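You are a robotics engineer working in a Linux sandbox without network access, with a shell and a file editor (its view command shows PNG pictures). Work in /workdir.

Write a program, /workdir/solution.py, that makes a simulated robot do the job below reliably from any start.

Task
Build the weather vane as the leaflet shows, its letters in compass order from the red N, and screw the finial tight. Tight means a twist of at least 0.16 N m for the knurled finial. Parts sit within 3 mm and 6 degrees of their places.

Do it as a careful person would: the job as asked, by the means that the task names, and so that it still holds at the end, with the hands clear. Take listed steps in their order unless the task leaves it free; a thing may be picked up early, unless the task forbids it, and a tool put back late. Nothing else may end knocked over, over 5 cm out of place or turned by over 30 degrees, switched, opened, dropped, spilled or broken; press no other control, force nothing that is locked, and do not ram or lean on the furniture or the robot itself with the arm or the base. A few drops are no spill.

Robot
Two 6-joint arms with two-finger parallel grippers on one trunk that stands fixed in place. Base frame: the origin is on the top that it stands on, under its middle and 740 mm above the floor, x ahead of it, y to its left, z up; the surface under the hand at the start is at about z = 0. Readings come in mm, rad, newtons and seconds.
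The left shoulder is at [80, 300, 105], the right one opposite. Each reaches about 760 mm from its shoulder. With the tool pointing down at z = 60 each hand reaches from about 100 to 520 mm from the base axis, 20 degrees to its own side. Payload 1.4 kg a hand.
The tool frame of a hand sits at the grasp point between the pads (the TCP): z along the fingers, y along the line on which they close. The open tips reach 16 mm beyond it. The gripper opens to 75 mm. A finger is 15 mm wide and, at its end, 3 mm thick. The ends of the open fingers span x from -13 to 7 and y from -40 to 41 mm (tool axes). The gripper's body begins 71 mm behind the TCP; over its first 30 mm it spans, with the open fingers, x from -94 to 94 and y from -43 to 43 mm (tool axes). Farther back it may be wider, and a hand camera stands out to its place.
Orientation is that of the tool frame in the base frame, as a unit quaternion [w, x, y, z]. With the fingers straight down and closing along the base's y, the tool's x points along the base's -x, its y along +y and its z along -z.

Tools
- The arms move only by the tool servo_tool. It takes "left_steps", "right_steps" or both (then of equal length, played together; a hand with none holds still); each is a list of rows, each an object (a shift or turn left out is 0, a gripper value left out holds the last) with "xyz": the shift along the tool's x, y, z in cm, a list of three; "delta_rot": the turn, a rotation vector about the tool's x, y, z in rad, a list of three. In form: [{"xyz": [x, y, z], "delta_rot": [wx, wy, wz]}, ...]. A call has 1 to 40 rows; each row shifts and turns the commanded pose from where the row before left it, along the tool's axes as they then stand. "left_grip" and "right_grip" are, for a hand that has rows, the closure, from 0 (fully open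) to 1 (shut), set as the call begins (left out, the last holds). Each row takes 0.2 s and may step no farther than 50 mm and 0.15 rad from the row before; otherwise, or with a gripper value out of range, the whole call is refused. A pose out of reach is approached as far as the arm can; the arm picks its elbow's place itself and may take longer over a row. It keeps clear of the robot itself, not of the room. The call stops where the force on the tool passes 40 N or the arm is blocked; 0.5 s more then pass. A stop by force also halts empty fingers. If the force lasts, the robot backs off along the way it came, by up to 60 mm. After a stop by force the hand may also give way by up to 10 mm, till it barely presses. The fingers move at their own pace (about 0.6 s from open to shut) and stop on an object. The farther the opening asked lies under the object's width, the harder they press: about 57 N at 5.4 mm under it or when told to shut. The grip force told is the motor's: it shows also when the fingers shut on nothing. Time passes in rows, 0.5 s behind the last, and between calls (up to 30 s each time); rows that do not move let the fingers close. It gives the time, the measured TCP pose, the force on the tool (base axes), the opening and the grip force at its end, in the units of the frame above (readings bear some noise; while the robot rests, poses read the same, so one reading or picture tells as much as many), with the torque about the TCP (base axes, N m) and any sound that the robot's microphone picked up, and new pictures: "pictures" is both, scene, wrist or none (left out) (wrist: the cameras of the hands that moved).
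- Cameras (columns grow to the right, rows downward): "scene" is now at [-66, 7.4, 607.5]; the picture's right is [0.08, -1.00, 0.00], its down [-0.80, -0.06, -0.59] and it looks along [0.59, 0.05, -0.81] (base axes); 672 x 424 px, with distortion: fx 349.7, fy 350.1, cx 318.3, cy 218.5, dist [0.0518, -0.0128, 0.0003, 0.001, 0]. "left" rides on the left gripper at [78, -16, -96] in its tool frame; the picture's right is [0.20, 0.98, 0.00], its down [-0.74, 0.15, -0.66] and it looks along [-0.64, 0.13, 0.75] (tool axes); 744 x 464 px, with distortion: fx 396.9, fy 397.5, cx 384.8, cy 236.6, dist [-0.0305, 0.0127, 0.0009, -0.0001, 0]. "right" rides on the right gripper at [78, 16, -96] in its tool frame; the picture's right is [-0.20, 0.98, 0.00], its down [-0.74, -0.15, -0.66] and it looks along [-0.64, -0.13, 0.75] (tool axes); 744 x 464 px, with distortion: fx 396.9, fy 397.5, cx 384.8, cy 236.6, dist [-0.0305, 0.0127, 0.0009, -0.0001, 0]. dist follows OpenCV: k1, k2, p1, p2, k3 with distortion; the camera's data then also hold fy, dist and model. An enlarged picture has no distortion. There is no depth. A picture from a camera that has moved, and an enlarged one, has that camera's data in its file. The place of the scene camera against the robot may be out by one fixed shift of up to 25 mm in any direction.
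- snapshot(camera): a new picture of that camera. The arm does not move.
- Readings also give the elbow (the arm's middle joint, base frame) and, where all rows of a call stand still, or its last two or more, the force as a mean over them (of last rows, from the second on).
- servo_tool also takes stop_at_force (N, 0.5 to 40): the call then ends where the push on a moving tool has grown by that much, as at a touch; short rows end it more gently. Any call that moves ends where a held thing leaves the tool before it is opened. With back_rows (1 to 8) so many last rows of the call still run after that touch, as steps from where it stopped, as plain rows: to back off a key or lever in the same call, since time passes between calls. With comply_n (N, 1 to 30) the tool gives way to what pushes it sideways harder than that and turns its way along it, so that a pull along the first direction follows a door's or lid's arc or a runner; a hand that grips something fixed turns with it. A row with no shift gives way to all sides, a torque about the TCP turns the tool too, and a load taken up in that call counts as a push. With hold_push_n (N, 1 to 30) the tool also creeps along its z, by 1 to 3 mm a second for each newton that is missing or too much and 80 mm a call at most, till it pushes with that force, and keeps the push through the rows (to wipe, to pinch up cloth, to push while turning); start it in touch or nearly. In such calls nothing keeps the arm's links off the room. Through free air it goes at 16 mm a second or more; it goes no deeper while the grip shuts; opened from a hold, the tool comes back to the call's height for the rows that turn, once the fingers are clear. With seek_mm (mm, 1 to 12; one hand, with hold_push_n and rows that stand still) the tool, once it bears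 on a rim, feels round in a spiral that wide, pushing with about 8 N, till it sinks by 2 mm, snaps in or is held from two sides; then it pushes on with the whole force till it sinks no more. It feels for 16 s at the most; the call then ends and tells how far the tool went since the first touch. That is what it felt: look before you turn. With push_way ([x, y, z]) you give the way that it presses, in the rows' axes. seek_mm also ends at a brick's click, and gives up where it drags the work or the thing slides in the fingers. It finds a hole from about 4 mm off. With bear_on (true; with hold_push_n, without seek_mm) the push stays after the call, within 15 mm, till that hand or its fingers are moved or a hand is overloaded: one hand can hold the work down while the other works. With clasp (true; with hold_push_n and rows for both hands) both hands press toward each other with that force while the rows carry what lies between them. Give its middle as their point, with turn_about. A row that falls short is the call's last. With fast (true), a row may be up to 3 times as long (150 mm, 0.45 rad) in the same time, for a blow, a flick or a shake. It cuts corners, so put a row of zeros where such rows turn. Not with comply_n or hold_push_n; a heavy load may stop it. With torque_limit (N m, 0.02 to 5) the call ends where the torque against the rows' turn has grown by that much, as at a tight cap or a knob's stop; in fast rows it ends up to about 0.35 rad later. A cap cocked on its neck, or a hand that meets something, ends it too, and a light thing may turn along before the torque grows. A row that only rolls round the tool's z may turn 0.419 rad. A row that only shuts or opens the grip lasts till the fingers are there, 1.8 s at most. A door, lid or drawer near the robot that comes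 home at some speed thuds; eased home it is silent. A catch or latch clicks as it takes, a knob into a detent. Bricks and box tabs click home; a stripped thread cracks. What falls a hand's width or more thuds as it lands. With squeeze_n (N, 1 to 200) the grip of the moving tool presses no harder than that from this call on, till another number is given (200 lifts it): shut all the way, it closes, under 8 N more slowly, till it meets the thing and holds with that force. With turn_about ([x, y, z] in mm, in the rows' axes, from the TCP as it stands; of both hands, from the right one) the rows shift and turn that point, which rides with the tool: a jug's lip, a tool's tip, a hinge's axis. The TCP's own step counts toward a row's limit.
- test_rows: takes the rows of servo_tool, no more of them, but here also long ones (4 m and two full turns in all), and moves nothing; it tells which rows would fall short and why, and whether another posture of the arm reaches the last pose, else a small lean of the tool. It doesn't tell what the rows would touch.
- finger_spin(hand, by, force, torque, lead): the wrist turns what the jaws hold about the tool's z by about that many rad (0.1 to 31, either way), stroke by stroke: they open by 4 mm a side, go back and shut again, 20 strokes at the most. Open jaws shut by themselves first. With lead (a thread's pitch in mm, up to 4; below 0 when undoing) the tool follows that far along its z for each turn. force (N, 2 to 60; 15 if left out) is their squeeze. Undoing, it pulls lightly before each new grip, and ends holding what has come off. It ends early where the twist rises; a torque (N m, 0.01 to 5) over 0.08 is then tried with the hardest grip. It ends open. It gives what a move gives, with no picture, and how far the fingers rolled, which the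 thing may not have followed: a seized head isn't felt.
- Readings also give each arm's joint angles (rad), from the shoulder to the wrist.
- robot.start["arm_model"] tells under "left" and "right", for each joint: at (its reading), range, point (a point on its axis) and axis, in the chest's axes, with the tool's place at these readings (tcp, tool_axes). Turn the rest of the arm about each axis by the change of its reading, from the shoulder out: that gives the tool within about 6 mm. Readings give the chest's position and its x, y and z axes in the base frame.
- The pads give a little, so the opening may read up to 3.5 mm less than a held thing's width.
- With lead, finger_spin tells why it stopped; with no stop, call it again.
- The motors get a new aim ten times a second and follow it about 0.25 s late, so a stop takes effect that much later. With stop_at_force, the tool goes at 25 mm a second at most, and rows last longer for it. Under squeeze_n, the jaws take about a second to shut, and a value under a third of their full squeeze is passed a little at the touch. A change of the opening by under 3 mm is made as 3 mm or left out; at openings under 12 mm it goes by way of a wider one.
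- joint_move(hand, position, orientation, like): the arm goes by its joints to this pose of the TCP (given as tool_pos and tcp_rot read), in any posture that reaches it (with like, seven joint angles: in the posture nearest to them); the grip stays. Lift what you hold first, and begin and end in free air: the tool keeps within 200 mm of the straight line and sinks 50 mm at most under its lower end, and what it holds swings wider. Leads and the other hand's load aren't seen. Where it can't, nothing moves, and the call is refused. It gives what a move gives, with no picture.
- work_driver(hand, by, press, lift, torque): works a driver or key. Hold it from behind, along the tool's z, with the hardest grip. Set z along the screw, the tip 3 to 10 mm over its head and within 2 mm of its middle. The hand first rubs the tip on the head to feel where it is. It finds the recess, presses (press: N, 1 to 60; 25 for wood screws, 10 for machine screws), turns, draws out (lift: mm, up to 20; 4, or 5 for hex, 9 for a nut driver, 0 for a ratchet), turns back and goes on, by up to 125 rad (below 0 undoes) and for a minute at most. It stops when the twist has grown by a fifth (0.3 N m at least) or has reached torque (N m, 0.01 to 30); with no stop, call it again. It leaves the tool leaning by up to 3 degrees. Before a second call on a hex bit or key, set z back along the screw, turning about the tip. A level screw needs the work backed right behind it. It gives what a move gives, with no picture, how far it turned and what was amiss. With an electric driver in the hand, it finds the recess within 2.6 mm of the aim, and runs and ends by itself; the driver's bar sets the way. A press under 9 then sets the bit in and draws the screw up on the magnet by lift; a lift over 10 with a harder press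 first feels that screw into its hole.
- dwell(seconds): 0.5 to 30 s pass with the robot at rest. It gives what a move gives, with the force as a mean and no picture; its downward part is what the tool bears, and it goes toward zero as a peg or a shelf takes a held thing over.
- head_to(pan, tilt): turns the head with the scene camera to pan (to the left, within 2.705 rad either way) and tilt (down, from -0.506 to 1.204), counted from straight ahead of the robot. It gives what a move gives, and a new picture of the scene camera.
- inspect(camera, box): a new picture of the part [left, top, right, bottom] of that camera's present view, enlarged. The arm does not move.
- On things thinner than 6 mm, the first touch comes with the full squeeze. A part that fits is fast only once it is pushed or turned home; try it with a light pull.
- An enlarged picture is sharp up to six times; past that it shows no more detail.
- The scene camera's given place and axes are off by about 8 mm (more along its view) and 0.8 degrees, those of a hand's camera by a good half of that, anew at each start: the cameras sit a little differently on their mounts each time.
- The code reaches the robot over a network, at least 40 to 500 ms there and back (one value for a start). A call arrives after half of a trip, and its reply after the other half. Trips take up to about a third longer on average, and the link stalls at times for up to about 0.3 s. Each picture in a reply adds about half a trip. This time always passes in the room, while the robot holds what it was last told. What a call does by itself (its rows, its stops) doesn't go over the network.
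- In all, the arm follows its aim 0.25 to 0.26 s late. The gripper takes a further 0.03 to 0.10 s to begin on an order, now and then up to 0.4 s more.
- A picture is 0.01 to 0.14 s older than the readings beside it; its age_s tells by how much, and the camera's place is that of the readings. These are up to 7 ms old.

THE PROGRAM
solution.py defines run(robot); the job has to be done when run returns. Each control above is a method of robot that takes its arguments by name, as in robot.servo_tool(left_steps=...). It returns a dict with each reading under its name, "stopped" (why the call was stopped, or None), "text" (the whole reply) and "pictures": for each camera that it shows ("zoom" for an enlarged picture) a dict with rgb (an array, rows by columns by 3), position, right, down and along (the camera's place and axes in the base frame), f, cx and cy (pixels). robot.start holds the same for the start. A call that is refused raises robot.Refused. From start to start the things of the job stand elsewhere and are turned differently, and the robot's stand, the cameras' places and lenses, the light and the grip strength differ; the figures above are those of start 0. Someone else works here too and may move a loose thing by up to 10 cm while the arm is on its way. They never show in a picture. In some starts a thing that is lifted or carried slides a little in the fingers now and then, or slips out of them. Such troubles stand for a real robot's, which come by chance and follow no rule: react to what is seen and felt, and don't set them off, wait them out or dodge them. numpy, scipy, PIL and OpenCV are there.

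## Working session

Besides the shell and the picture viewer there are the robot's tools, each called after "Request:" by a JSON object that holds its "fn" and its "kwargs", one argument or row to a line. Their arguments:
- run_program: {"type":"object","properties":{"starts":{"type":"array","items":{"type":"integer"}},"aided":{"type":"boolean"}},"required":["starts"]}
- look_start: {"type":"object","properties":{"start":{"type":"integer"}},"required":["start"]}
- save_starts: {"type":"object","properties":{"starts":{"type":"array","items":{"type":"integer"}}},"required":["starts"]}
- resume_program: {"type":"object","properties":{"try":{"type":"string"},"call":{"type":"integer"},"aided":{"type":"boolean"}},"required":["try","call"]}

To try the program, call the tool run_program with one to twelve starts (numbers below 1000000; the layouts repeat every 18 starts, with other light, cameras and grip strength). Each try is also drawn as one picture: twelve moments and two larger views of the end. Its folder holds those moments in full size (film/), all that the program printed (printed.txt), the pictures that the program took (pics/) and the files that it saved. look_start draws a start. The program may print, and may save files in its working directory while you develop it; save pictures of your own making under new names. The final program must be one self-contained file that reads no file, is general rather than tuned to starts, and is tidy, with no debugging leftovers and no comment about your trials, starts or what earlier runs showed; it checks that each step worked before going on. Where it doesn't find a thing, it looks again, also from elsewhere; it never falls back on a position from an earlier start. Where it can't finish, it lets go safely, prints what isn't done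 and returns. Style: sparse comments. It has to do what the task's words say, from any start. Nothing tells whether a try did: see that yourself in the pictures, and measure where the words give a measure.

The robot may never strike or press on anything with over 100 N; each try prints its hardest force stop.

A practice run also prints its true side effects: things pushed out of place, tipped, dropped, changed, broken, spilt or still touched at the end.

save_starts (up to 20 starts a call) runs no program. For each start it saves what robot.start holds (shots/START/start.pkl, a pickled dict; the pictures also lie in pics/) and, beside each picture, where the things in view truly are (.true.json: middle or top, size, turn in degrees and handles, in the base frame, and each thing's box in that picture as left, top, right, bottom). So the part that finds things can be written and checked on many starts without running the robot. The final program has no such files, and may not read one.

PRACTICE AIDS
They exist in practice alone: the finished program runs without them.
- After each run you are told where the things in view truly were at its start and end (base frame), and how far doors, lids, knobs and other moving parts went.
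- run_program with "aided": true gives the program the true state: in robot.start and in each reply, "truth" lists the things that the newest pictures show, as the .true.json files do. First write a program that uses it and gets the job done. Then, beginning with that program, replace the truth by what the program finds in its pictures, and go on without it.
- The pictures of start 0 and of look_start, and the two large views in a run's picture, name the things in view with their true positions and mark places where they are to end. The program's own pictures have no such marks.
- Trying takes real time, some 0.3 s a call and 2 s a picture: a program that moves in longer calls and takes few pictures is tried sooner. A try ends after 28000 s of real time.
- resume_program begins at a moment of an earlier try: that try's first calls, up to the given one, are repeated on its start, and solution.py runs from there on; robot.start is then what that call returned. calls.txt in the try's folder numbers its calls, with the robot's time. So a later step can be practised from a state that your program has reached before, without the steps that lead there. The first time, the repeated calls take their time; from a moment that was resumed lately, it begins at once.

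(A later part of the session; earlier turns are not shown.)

```bash
cd /workdir && wc -l src/*.py dev/*.py && cat src/a_kin.py src/b_solid.py
```

```text
  160 src/a_kin.py
  113 src/b_solid.py
  159 src/c_parts.py
  155 src/d_hand.py
  243 src/e_fit.py
  174 src/f_rig.py
  250 src/g_find.py
   12 dev/an4.py
    9 dev/an5.py
   17 dev/d1.py
   26 dev/d2.py
   23 dev/d3.py
   30 dev/d4.py
   31 dev/d5.py
   20 dev/e1.py
   12 dev/e2.py
   25 dev/e3.py
   18 dev/e4.py
   27 dev/e5.py
   12 dev/e6.py
   24 dev/e7.py
   12 dev/g1.py
   24 dev/g2.py
   24 dev/g3.py
   28 dev/g4.py
   40 dev/g5.py
   70 dev/geo.py
    9 dev/mont.py
   18 dev/ov1.py
   13 dev/s1.py
    7 dev/s2.py
    6 dev/s3.py
    8 dev/s4.py
    9 dev/s5.py
    9 dev/t2.py
   13 dev/t_kin.py
   62 dev/vis.py
   49 dev/xlib.py
 1941 total
"""Builds the weather vane: sleeves, hubs, letters, cups and fish go onto the mast, then the finial is screwed tight."""
import math
import numpy as np
import cv2
from scipy import ndimage
from scipy.spatial import ConvexHull, cKDTree
from scipy.spatial.transform import Rotation as Rot

EX, EY, EZ = np.eye(3)
PI, DEG = math.pi, math.pi / 180
SIDE = {'left': 1.0, 'right': -1.0}
OTHER = {'left': 'right', 'right': 'left'}


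# ---------------------------------------------------------------- geometry (poses are 4x4, singly or in stacks)

def vec(*a):
    return np.array(a, float)


def norm(v):
    return float(np.linalg.norm(v))


def unit(v):
    v = np.asarray(v, float)
    return v / (np.linalg.norm(v, axis=-1, keepdims=True) + 1e-12)


def wrap(a, period=2 * PI):
    return (a + period / 2) % period - period / 2


def rot(v):
    return cv2.Rodrigues(np.asarray(v, float).reshape(3, 1))[0]


def rotvec(R):
    return Rot.from_matrix(R).as_rotvec()


def spin(axis, a):
    R, i, j = np.zeros(np.shape(a) + (3, 3)), (axis + 1) % 3, (axis + 2) % 3
    R[..., axis, axis] = 1
    R[..., i, i] = R[..., j, j] = np.cos(a)
    R[..., j, i] = np.sin(a)
    R[..., i, j] = -R[..., j, i]
    return R


def rx(a):
    return spin(0, a)


def ry(a):
    return spin(1, a)


def rz(a):
    return spin(2, a)


def pose(p=(0, 0, 0), R=np.eye(3)):
    T = np.zeros(np.broadcast_shapes(np.shape(p)[:-1], np.shape(R)[:-2]) + (4, 4))
    T[..., :3, :3], T[..., :3, 3], T[..., 3, 3] = R, p, 1
    return T


def inv(T):
    R = np.swapaxes(T[..., :3, :3], -1, -2)
    return pose(-(R @ T[..., :3, 3:])[..., 0], R)


def apply(T, P):
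    if T.ndim == 2:
        return np.asarray(P, float) @ T[:3, :3].T + T[:3, 3]
    return np.asarray(P, float) @ np.swapaxes(T[:, :3, :3], 1, 2) + T[:, None, :3, 3]


def shifted(T, d):
    return pose(T[..., :3, 3] + d, T[..., :3, :3])


def turning(R, about):
    return pose(about - R @ about, R)


def tool_rot(azimuth, lean=0.0, roll=0.0):
    """Fingers down, swung out by lean toward azimuth, then rolled about their own axis."""
    return rz(azimuth) @ ry(PI - lean) @ rz(roll)


def heading(v):
    return np.arctan2(v[..., 1], v[..., 0])


def between(A, B, n):
    """n + 1 poses on the straight way from A to B."""
    t = np.linspace(0, 1, n + 1)[:, None]
    R = A[:3, :3] @ Rot.from_rotvec(t * rotvec(A[:3, :3].T @ B[:3, :3])).as_matrix()
    return pose(A[:3, 3] + t * (B[:3, 3] - A[:3, 3]), R)


def apart(A, B):
    return norm(A[:3, 3] - B[:3, 3]), norm(rotvec(A[:3, :3].T @ B[:3, :3]))


def grid(*axes):
    return [a.ravel() for a in np.meshgrid(*axes, indexing='ij')]


# ---------------------------------------------------------------- arm kinematics

BASE = {hand: vec(60, 300 * s, 0) for hand, s in SIDE.items()}
SHOULDER_R, SHOULDER_Z = 20.0, 104.9
UPPER, FORE, FORE_BEND, WRIST = 264.05, 252.25, 0.2400, 73.9
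TCP_IN_WRIST = vec(44.0, 0.0, 166.35)
Q_LOW = vec(-2.583, -1.536, FORE_BEND + 0.2, -1.536, -1.536, -2.059)
Q_HIGH = vec(2.583, 2.059, 3.054, 1.536, 1.536, 2.059)


def arm_points(hand, q):
    """Shoulder, elbow, wrist pitch joint, the wrist's pose before its yaw and roll, and the tool's pose."""
    q0, q1, q2, q3, q4, q5 = np.moveaxis(q, -1, 0)
    A = rz(q0)
    s = BASE[hand] + A @ vec(SHOULDER_R, 0, SHOULDER_Z)
    e = s + (A @ ry(q1))[..., 2] * UPPER
    w = e + (A @ ry(q1 + q2 - FORE_BEND))[..., 2] * FORE
    H = A @ ry(q1 + q2 + q3)
    c = w + H[..., 2] * WRIST
    R = H @ rx(q4) @ rz(q5)
    return s, e, w, pose(c, H), pose(c + R @ TCP_IN_WRIST, R)


def fk(hand, q):
    return arm_points(hand, q)[4]


def ik(hand, T):
    """Joint angles; a pose out of reach gets an elbow angle beyond its range."""
    R = T[..., :3, :3]
    c = T[..., :3, 3] - R @ TCP_IN_WRIST - BASE[hand]
    q0 = heading(c)
    M = rz(-q0) @ R
    pitch = wrap(np.arctan2(M[..., 0, 2], M[..., 2, 2]) - 2.6) + 2.6
    r = np.hypot(c[..., 0], c[..., 1]) - SHOULDER_R - WRIST * np.sin(pitch)
    z = c[..., 2] - SHOULDER_Z - WRIST * np.cos(pitch)
    b = np.arccos(np.clip((r * r + z * z - UPPER ** 2 - FORE ** 2) / (2 * UPPER * FORE), -1, 1))
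    q1 = np.arctan2(r, z) - np.arctan2(FORE * np.sin(b), UPPER + FORE * np.cos(b))
    q2 = b + FORE_BEND
    q4 = -np.arcsin(np.clip(M[..., 1, 2], -1, 1))
    return np.stack([q0, q1, q2, pitch - q1 - q2, q4, np.arctan2(M[..., 1, 0], M[..., 1, 1])], -1)


def joint_margin(q):
    """Angle to the nearest joint limit; near the wrist's lock and the base's axis it counts for less."""
    margin = np.minimum(q - Q_LOW, Q_HIGH - q).min(-1)
    pitch = q[..., 1:4].sum(-1)
    out = SHOULDER_R + UPPER * np.sin(q[..., 1]) + FORE * np.sin(q[..., 1] + q[..., 2] - FORE_BEND) + WRIST * np.sin(pitch)
    return np.minimum(np.minimum(margin, 1.3 - abs(q[..., 4])), (out - 40) / 300)


# ---------------------------------------------------------------- solids

class Piece:
    """A convex piece: its planes, and its edges with the normals on either side."""

    def __init__(self, points):
        points = np.asarray(points, float)
        hull = ConvexHull(points)
        self.points = points[hull.vertices]
        self.planes = hull.equations[np.unique(np.round(hull.equations, 4), axis=0, return_index=True)[1]]
        self.centre = (self.points.min(0) + self.points.max(0)) / 2
        self.radius = float(np.linalg.norm(self.points - self.centre, axis=1).max())
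        f, k = np.nonzero(hull.neighbors > np.arange(len(hull.simplices))[:, None])
        na, nb = hull.equations[f, :3], hull.equations[hull.neighbors[f, k], :3]
        bent = (na * nb).sum(1) < 0.99995
        a, b = points[hull.simplices[f, (k + 1) % 3]], points[hull.simplices[f, (k + 2) % 3]]
        self.edges = a[bent], b[bent], na[bent], nb[bent]

    def depth(self, P):
        return (P @ self.planes[:, :3].T + self.planes[:, 3]).max(1)


def box(centre, size, R=np.eye(3)):
    corners = np.array([(x, y, z) for x in (-1, 1) for y in (-1, 1) for z in (-1, 1)]) * size / 2
    return Piece(corners @ R.T + centre)


def ring(r, z, n):
    a = np.arange(n) * 2 * PI / n
    r = r * (1 + 0.25 * (PI / n) ** 2)
    return np.c_[r * np.cos(a), r * np.sin(a), np.full(n, float(z))]


def lathe(profile, n=32, T=np.eye(4)):
    return Piece(apply(T, np.vstack([ring(r, z, n) for r, z in profile])))


def rod(x0, x1, z, r):
    return lathe([(r, x0), (r, x1)], 20, pose((0, 0, z), ry(PI / 2)))


def plate(outline, thick):
    return Piece([(x, y, z) for x, z in outline for y in (-thick / 2, thick / 2)])


def stroke(a, b, width, thick):
    a, b = vec(*a), vec(*b)
    t = unit(b - a)
    n = vec(-t[1], t[0]) * width / 2
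    return plate([a - n, a + n, b + n, b - n], thick)


class Solid:
    """Convex pieces, plus outlines (points, normal) drawn on their faces, such as the mouths of holes."""

    def __init__(self, pieces, marks=(), step=1.2):
        self.pieces = pieces
        self.points = np.vstack([p.points for p in pieces])
        self.centre = (self.points.min(0) + self.points.max(0)) / 2
        self.radius = float(np.linalg.norm(self.points - self.centre, axis=1).max())
        sets = [p.edges + (np.full(len(p.edges[0]), i),) for i, p in enumerate(pieces)]
        for loop, n in marks:
            loop = np.asarray(loop, float)
            owner = int(np.argmin([abs(p.depth(loop).max()) for p in pieces]))
            n = np.tile(n, (len(loop), 1))
            sets.append((loop, np.roll(loop, 1, 0), n, n, np.full(len(loop), owner)))
        a, b, na, nb, owner = (np.concatenate(x) for x in zip(*sets))
        length = np.linalg.norm(b - a, axis=1)
        count = np.maximum(1, np.round(length / step)).astype(int)
        e = np.repeat(np.arange(len(a)), count)
        s = (np.arange(len(e)) - np.repeat(np.cumsum(count) - count, count) + 0.5) / count[e]
        P = a[e] + (b - a)[e] * s[:, None]
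        keep = np.ones(len(P), bool)
        for i, p in enumerate(pieces):
            keep &= (owner[e] == i) | (p.depth(P) > 0.05)
        e = e[keep]
        self.P, self.tangent = P[keep], ((b - a) / length[:, None])[e]
        self.na, self.nb, self.owner, self.length = na[e], nb[e], owner[e], (length / count)[e]
        bend = (self.na * self.nb).sum(1)
        self.sharp = (bend < 0.75) | (bend > 0.99999)
        self.da, self.db = (self.na * self.P).sum(1), (self.nb * self.P).sum(1)

    def edges_from(self, eye):
        """Indices of the edge points that face an eye, and which of them lie on the outline."""
        fa, fb = self.na @ eye > self.da, self.nb @ eye > self.db
        rim = fa != fb
        i = np.nonzero(rim | (self.sharp & fa))[0]
        return i, rim[i]

    def hides(self, eye, P, owner=None, grow=-0.05):
        hidden = np.zeros(len(P), bool)
        D = eye - P
        dd = (D * D).sum(1)

        def near(c, r):
            t = np.clip(((c - P) * D).sum(1) / dd, 0, 1)
            return ((P + D * t[:, None] - c) ** 2).sum(1) < (r + max(grow, 0)) ** 2

        if not near(self.centre, self.radius).any():
            return hidden
        for k, p in enumerate(self.pieces):
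            test = near(p.centre, p.radius) & ~hidden
            if owner is not None:
                test &= owner != k
            i = np.nonzero(test)[0]
            if len(i):
                out = P[i] @ p.planes[:, :3].T + p.planes[:, 3] - grow
                rate = D[i] @ p.planes[:, :3].T + 1e-9
                t = -out / rate
                hidden[i] = np.where(rate < 0, t, 0).max(1) < np.where(rate > 0, t, 1).min(1)
        return hidden
```

```bash
cd /workdir && cat src/c_parts.py src/d_hand.py
```

```text
# ---------------------------------------------------------------- the parts (mm; origin on the bore or peg, at the seat)

MAST_TOP, COLLAR, BORE = 252.0, 26.0, 4.4
HUB_HEIGHT, SOCKET_R, PEG = 22.0, 21.3, 18.0
RACK_SEATS = [vec(-20, y, 30) for y in (-96, -32, 32, 96)]


def drum(r, z0, z1, bevel=0.6, n=40):
    return lathe([(r - bevel, z0), (r, z0 + bevel), (r, z1 - bevel), (r - bevel, z1)], n)


def square(centre, width):
    return np.array([(-1, -1, 0), (1, -1, 0), (1, 1, 0), (-1, 1, 0)]) * width / 2 + centre


def beads(a, b, r):
    """Balls (x, y, z, radius) along a line: the shape that is kept clear of."""
    n = int(norm(vec(*b) - a) / max(r, 4.0)) + 2
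    return np.c_[np.linspace(a, b, n), np.full(n, float(r))]


def bore_marks(height):
    return [(ring(BORE, height, 24), EZ), (ring(BORE, 0, 24), -EZ)]


def pegged(width):
    peg = Piece([(x * w, y * w, z) for x in (-1, 1) for y in (-1, 1) for w, z in ((4, 0), (4, 2 - PEG), (2.5, -PEG))])
    return [box((0, 0, 7), vec(width, width, 14)), peg], [beads((0, 0, 6.5), (0, 0, 7.5), 7.5), beads((0, 0, -4), (0, 0, -14), 4.6)]


class Kind:
    def __init__(self, name, colour, pieces, balls, marks=(), step=1.2):
        self.name, self.colour = name, colour
        self.solid = Solid(pieces, marks, step)
        self.balls = np.vstack(balls).astype(float)


def make_sleeve(name, colour, height):
    return Kind(name, colour, [drum(9, 0, height)], [beads((0, 0, 8), (0, 0, height - 8), 9.5)], bore_marks(height))


def make_hub(name, colour, ways):
    turns = [rz(k * 2 * PI / ways) for k in range(ways)]
    pieces = [drum(14.5, 0, HUB_HEIGHT)] + [box(R @ vec(SOCKET_R, 0, 11), vec(14.6, 14.6, HUB_HEIGHT), R) for R in turns]
    marks = bore_marks(HUB_HEIGHT) + [(square(vec(SOCKET_R, 0, HUB_HEIGHT), 8.7) @ R.T, EZ) for R in turns]
    balls = [beads(R @ vec(r, 0, 7), R @ vec(r, 0, 15), 8.3) for R in turns for r in (7, SOCKET_R)]
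    return Kind(name, colour, pieces, balls, marks)


def make_letter(name, colour, *lines):
    pieces, balls = pegged(12.6)
    pieces.append(rod(6.3, 85, 7, 3))
    balls.append(beads((10, 0, 7), (82, 0, 7), 3))
    for line in lines:
        for a, b in zip(line, line[1:]):
            pieces.append(stroke(a, b, 5, 4))
            balls.append(beads((a[0], 0, a[1]), (b[0], 0, b[1]), 2.8))
    return Kind(name, colour, pieces, balls)


def make_cup():
    pieces, balls = pegged(12.3)
    bowl = pose((56.8, 3, 7), rx(PI / 2))
    pieces += [rod(6.1, 36.3, 7, 3), lathe([(21 * math.cos(a), 21 * math.sin(a)) for a in np.linspace(0, 1.5, 9)], 32, bowl)]
    balls += [beads((9, 0, 7), (36, 0, 7), 3), [(56.8, -6, 7, 12)],
              np.c_[apply(bowl, ring(16.5, 4, 14)), np.full(14, 5)], np.c_[apply(bowl, ring(11, 11, 8)), np.full(8, 5.5)]]
    return Kind('wind cup', 'steel', pieces, balls, [(apply(bowl, ring(19.9, 0, 40)), EY)])


def make_fish():
    def both(points):
        return [(x, 13 + s * z) for x, z in points for s in (1, -1)]

    pieces = [drum(10, 0, 26), rod(-24, 77, 13, 3), plate(both([(77, 12), (106, 0.1)]), 5),
              plate(both([(-23.5, 3), (-31, 11), (-53, 18), (-79.5, 14), (-104, 2.7)]), 1.8),
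              plate(both([(-104, 2.7), (-124, 17)]), 1.8)]
    balls = [beads((0, 0, 8), (0, 0, 18), 10.5), beads((-120, 0, 13), (-13, 0, 13), 3), beads((13, 0, 13), (103, 0, 13), 3)]
    for s in (1, -1):
        for line in ([(-32, 8), (-53, 15), (-79, 11), (-97, 3)], [(-111, 4), (-122, 14)], [(79, 9), (95, 2)]):
            balls += [beads((a[0], 0, 13 + s * a[1]), (b[0], 0, 13 + s * b[1]), 3) for a, b in zip(line, line[1:])]
    return Kind('fish pointer', 'copper', pieces, balls, bore_marks(26), 1.6)


def make_finial():
    pieces = [drum(8, 0, 5, 0.5, 32), lathe([(13.4, 5.4), (14, 6), (14, 15.8), (13.4, 16.4), (5, 19)], 40),
              lathe([(5, 19), (3.2, 22.3)], 20), lathe([(3.2, 22.3), (6.1, 25), (6.7, 27), (6, 29), (2.8, 34.2)], 20),
              lathe([(2.8, 34.2), (0.9, 42)], 12)]
    balls = [np.c_[ring(8.5, 11, 10), np.full(10, 6)], [(0, 0, 7, 8), (0, 0, 27, 7), (0, 0, 34, 3), (0, 0, 39, 3)]]
    return Kind('finial', 'brass', pieces, balls, [(ring(4.3, 0, 24), -EZ)], 1.0)


def make_foot():
    pieces = [lathe([(68, 0), (68, 8), (66, 10), (16, 18)], 96), lathe([(16, 18), (16, COLLAR)], 40),
              lathe([(4, COLLAR), (4, 241), (3.8, 241.5), (3.8, 250.8), (2.9, MAST_TOP)], 24)]
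    balls = [np.c_[ring(r, z, n), np.full(n, 9)] for r, z, n in ((60, 3, 36), (45, 5, 24), (30, 7, 16), (9, 18, 6))]
    return Kind('foot', 'green', pieces, balls + [beads((0, 0, COLLAR), (0, 0, MAST_TOP - 3), 4.2)], step=2.0)


def make_rack(name, sockets, posts):
    pieces = [box((0, 0, 5.25), vec(99.5, 243.5, 10.5))] + [box((x, y, 20), vec(14, 14, 20)) for x, y, _ in RACK_SEATS[:sockets]]
    balls = [beads((x, -116, 4), (x, 116, 4), 7.5) for x in np.linspace(-44, 44, 11)]
    balls += [beads((x, y, 15), (x, y, 23), 8.3) for x, y, _ in RACK_SEATS[:sockets]]
    for x, y in posts:
        pieces += [lathe(profile, 20, pose((x, y, 0))) for profile in ([(10, 10), (10, 22)], [(3.7, 22), (3.7, 44)])]
        balls += [[(x, y, 15, 11)], beads((x, y, 26), (x, y, 41), 4)]
    return Kind(name, 'wood', pieces, balls, step=2.5)


def make_leaflet():
    lean = pose(R=ry(30 * DEG))
    balls = [beads(apply(lean, (6, -205, z)), apply(lean, (6, 205, z)), 10) for z in np.arange(6, 297, 14)]
    border = apply(lean, [(0, -202, 10), (0, 202, 10), (0, 202, 262), (0, -202, 262)])
    return Kind('leaflet', 'paper', [box(apply(lean, (1, 0, 149.5)), vec(2, 419, 297), lean[:3, :3])], balls, [(border, -lean[:3, 0])], 4)


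def make_base_plate():
    rim = [(26 * s + 10 * math.cos(a), 90 * t + 10 * math.sin(a), z) for s in (1, -1) for t in (1, -1)
           for a in np.arange(16) * PI / 8 for z in (0, 2)]
    return Solid([Piece(rim)], [(ring(3, 2, 12) + (20, y, 0), EZ) for y in (-90, -50, 50, 90)])


S_HALF = [(10.5, 11), (4.4, 15.5), (-3.7, 15.5), (-10, 12), (-11, 6.5), (-7.5, 2)]
LONG_SLEEVE, BRASS_SLEEVE = make_sleeve('long sleeve', 'dark', 50), make_sleeve('brass sleeve', 'brass', 40)
HUB4, HUB3 = make_hub('four-way hub', 'dark', 4), make_hub('three-way hub', 'steel', 3)
CUP, FISH, FINIAL, FOOT = make_cup(), make_fish(), make_finial(), make_foot()
LETTER_RACK, CUP_RACK = make_rack('letter rack', 4, []), make_rack('cup rack', 3, [(20, 96)])
LEAFLET, BASE_PLATE = make_leaflet(), make_base_plate()
# clockwise as seen from above
LETTERS = [make_letter('north letter', 'red', [(57.7, 44.6), (57.7, 11.8), (82.3, 44.6), (82.3, 11.8)]),
           make_letter('east letter', 'brass', [(67.7 + 11.8 * math.cos(a), 28 + 16 * math.sin(a)) for a in np.arange(13) * PI / 6],
                       [(53.4, 10.8), (82, 45.2)]),
           make_letter('south letter', 'brass', [(69 + x, 28.3 + z) for x, z in S_HALF + [(-x, -z) for x, z in S_HALF[::-1]]]),
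           make_letter('west letter', 'brass', [(55.2, 44.6), (68.7, 12.2), (82.2, 44.6)])]


def tipped(*ups):
    """Attitudes that bring these directions of a part to the top."""
    return [Rot.align_vectors([EZ], [unit(up)])[0].as_matrix() for up in ups]


def any_way_up(n):
    z, a = (np.arange(n) + 0.5) * 2 / n - 1, np.arange(n) * 2.39996
    return tipped(*np.c_[np.sqrt(1 - z * z) * np.cos(a), np.sqrt(1 - z * z) * np.sin(a), z])


# how each kind comes to rest on the table, how it may lean on other things, and the turn after which it looks the same
for kinds, rests, leans, period in (
        ([LONG_SLEEVE, BRASS_SLEEVE], tipped(EZ, EX), tipped((1, 0, 0.4)), PI),
        ([HUB4], tipped(EZ, -EZ), any_way_up(60), PI / 2),
        ([HUB3], tipped(EZ, -EZ), any_way_up(60), 2 * PI / 3),
        ([CUP], tipped((0.2, 1, 0)), any_way_up(90), 2 * PI),
        ([FISH], tipped((0.04, 0, 1)), tipped(*[(x, math.cos(a), math.sin(a)) for x in (-0.17, 0, 0.17) for a in np.arange(12) * PI / 6]), 2 * PI),
        ([FINIAL], tipped(EX, EZ), tipped((1, 0, -0.5), (1, 0, 0.5), (1, 0, 1)), 2 * PI),
        (LETTERS, tipped(EY, -EY), any_way_up(60), 2 * PI),
        ([LETTER_RACK, CUP_RACK, FOOT, LEAFLET], tipped(EZ), [], 2 * PI)):
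    for kind in kinds:
        kind.rests, kind.leans, kind.period = rests, leans, period


# ---------------------------------------------------------------- the robot's own shape, and clearance

def make_finger(side):
    """From sections (z, x of the sloping edge, y of the inner face, y of the back), tip first."""
    def slab(*sections):
        return Piece([(x, side * y, z) for z, back, inner, outer in sections for x in (back, 6.7) for y in (inner, outer)])

    tip, knee, waist = (16, -5.4, 0, 2.9), (-9.6, -27.3, 0.6, 7.4), (-37, -51, 2.7, 18.6)
    heel = Piece([(x, side * y, z) for x, z in ((-51, -37), (-93, -51), (-93, -62), (-51, -62)) for y in (3, 19 if z > -40 else 27)])
    solid = Solid([slab(tip, knee), slab(knee, waist), slab(waist, (-52, -51, 3, 27), (-62, -51, 3, 27)), heel])
    solid.sharp[:] = False
    return solid


def make_body(side):
    lens = pose((78, -16 * side, -96), np.c_[unit((0.2 * side, 0.98, 0)), unit((-0.74, 0.15 * side, -0.66)), unit((-0.64, 0.13 * side, 0.75))])
    return Solid([box((-46, 0, -75.5), vec(104, 100, 27)), lathe([(30, -166), (30, -89)], 12, pose((-44, 0, 0))),
                  box((-82, 0, -100), vec(24, 34, 26)), box(apply(lens, (0, 0, -12)), vec(25, 25, 25), lens[:3, :3]),
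                  Piece([(x, y + d, z + e) for x, y, z in ((-18, 0, -120), (80, -17 * side, -108)) for d in (-7, 7) for e in (-7, 7)])],
                 step=50)


class Field:
    """Distance from a solid, sampled on a grid."""

    def __init__(self, solid, cell, pad):
        self.low, self.cell = solid.points.min(0) - pad, cell
        self.shape = ((solid.points.max(0) + pad - self.low) / cell).astype(int)
        inside = np.zeros(self.shape, bool)
        for p in solid.pieces:
            a, b = (((x - self.low) / cell).astype(int) for x in (p.points.min(0), p.points.max(0) + 2 * cell))
            cells = np.stack(grid(*map(np.arange, a, b)), 1)
            inside[tuple(cells[p.depth(cells * cell + self.low) < 0.3 * cell].T)] = True
        self.values = ((ndimage.distance_transform_edt(~inside) - ndimage.distance_transform_edt(inside)) * cell).astype(np.float32)

    def at(self, x, y, z):
        i = [np.clip((v - low) / self.cell + 0.5, 0, n - 1).astype(int) for v, low, n in zip((x, y, z), self.low, self.shape)]
        return self.values[tuple(i)]


FINGERS = {s: make_finger(s) for s in (1, -1)}
BODIES = {hand: make_body(s) for hand, s in SIDE.items()}
FINGER_FIELD, BODY_FIELD = Field(FINGERS[1], 1.0, 45), Field(BODIES['left'], 2.0, 50)
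POLE = beads((0, 0, 0), (-50, 0, 620), 50)
FAR = 35.0


def hand_gaps(P, opening, side=1.0):
    """Distances of points, given in tool axes, from the fingers and from the hand's body."""
    x, y, z = P[..., 0], P[..., 1], P[..., 2]
    return FINGER_FIELD.at(x, abs(y) - opening / 2, z), BODY_FIELD.at(x, y * side, z)


def arm_balls(hand, Q):
    """Centres and radii of balls that cover the links (the first eleven) and the hand."""
    s, e, w, H, T = arm_points(hand, Q)
    t = np.linspace(0, 1, 5)[1:, None]
    wrist = apply(H, [(0, 0, 0), (-55, 0, 0), (0, 0, -40)])
    palm = apply(T, [(-44, 0, -125), (-20, 0, -65), (-70, 0, -70), (-5, 0, -15), (85, -17 * SIDE[hand], -104), (35, 0, -112)])
    centres = np.concatenate([s[:, None] + (e - s)[:, None] * t, e[:, None] + (w - e)[:, None] * t, wrist, palm], 1)
    return centres, vec(52, 52, 52, 60, 58, 52, 48, 48, 40, 52, 42, 45, 66, 62, 45, 24, 30)


class Obstacles:
    """Small balls on the table, big balls for the rest of the robot, and the wall."""

    def __init__(self, small, big, wall):
        self.small, self.big, self.wall = small, big, wall
        self.tree = cKDTree(small[:, :3])

    def nearest(self, P):
        d, i = self.tree.query(P, 3, distance_upper_bound=100)
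        return (d - np.append(self.small[:, 3], 0)[i]).min(-1)

    def of_load(self, balls, poses):
        """Gap between a part at each pose and the other things."""
        return np.minimum(FAR, (self.nearest(apply(poses, balls[:, :3])) - balls[:, 3]).min(1))

    def of_arm(self, hand, Q, opening, load=None):
        """Gap around the arm at each posture; load holds the balls of a carried part, in tool axes."""
        if len(Q) > 150:
            openings = np.broadcast_to(opening, len(Q))
            return np.concatenate([self.of_arm(hand, Q[k:k + 150], openings[k:k + 150], load) for k in range(0, len(Q), 150)])
        if not len(Q):
            return np.zeros(0)
        T, opening = fk(hand, Q), np.broadcast_to(opening, len(Q))[:, None]
        centres, radii = arm_balls(hand, Q)
        links, palm = centres[:, :11], centres[:, 11:]
        column = np.c_[BASE[hand] + np.outer([20, 90], EZ), [60, 60]]
        gaps = [self.nearest(links) - radii[:11] - 5, links[..., 2] - radii[:11], self.wall - centres[..., 0] - radii,
                ball_gaps(centres, radii, self.big), ball_gaps(palm, radii[11:], column) + 15,
                np.linalg.norm(palm[:, :, None] - centres[:, None, :3], axis=3).min(2) - radii[11:] - 35,
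                apply(T, BODIES[hand].points)[..., 2] - 3]
        for s, finger in FINGERS.items():
            gaps.append(apply(T, finger.points)[..., 2] + s * opening / 2 * T[:, 2, 1:2] + 1 + np.minimum(finger.points[:, 2], 0) / 25)
        middle = apply(T, [(0, 0, -75)])[:, 0]
        near = self.small[((self.small[:, :3] > middle.min(0) - 160) & (self.small[:, :3] < middle.max(0) + 160)).all(1)]
        if len(near):
            fingers, body = hand_gaps(apply(inv(T), near[:, :3]), opening, SIDE[hand])
            gaps.append(np.minimum(fingers, body - 2.5) - near[:, 3])
        if load is not None:
            P = apply(T, load[:, :3])
            gaps += [self.nearest(P) - load[:, 3], P[..., 2] - load[:, 3], self.wall - P[..., 0],
                     ball_gaps(P, load[:, 3], np.vstack([self.big, column]))]
        return np.minimum(FAR, np.min([g.min(1) for g in gaps], 0))


def ball_gaps(centres, radii, balls):
    return (np.linalg.norm(centres[:, :, None] - balls[:, :3], axis=3) - balls[:, 3]).min(2) - radii


JOINT_LEVER = vec(500, 500, 400, 260, 220, 130)


def joint_line(a, b, step=14.0):
    return np.linspace(a, b, int(norm((b - a) * JOINT_LEVER) / step) + 2)


def find_path(hand, start, goal, obstacles, opening, load=None):
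    """Postures from start to goal, straight or by one or two waypoints, that keep well clear; None if there are none."""
    def gaps(Q):
        return obstacles.of_arm(hand, Q, opening, load)

    ends = np.array([start, goal])
    end_gaps, end_places = gaps(ends), fk(hand, ends)[:, :3, 3]

    def free(a, b, margin):
        Q = joint_line(a, b)
        away = np.linalg.norm(fk(hand, Q)[:, None, :3, 3] - end_places, axis=2)
        need = np.minimum(margin, (end_gaps - 3 + 0.1 * away).min(1))
        return all((gaps(Q[k::4]) >= need[k::4]).all() for k in (2, 0, 1, 3))

    rng = np.random.default_rng(0)
    for margin in (24, 14):
        if free(start, goal, margin):
            return [start, goal]
        t = rng.uniform(0, 1, (500, 1))
        via = start + t * (goal - start) + rng.normal(0, 1, (500, 6)) * rng.uniform(0.05, 0.6, (500, 1))
        via -= rng.uniform(0, 0.6, (500, 1)) * vec(0, 1, 0.3, -0.6, 0, 0)
        via = via[joint_margin(via) > 0.05]
        via = via[gaps(via) >= margin]
        via = via[np.argsort(sum(np.linalg.norm((via - q) * JOINT_LEVER, axis=1) for q in ends))]
        outward, inward = [], []
        for q in np.vstack([via[:40], via[40::4]]):
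            first, last = free(start, q, margin), free(q, goal, margin)
            if first and last:
                return [start, q, goal]
            for a, b in ([(q, b) for b in inward[:5]] if first else [(a, q) for a in outward[:5]] if last else []):
                if free(a, b, margin):
                    return [start, a, b, goal]
            outward += [q] * first
            inward += [q] * last
    return None
```

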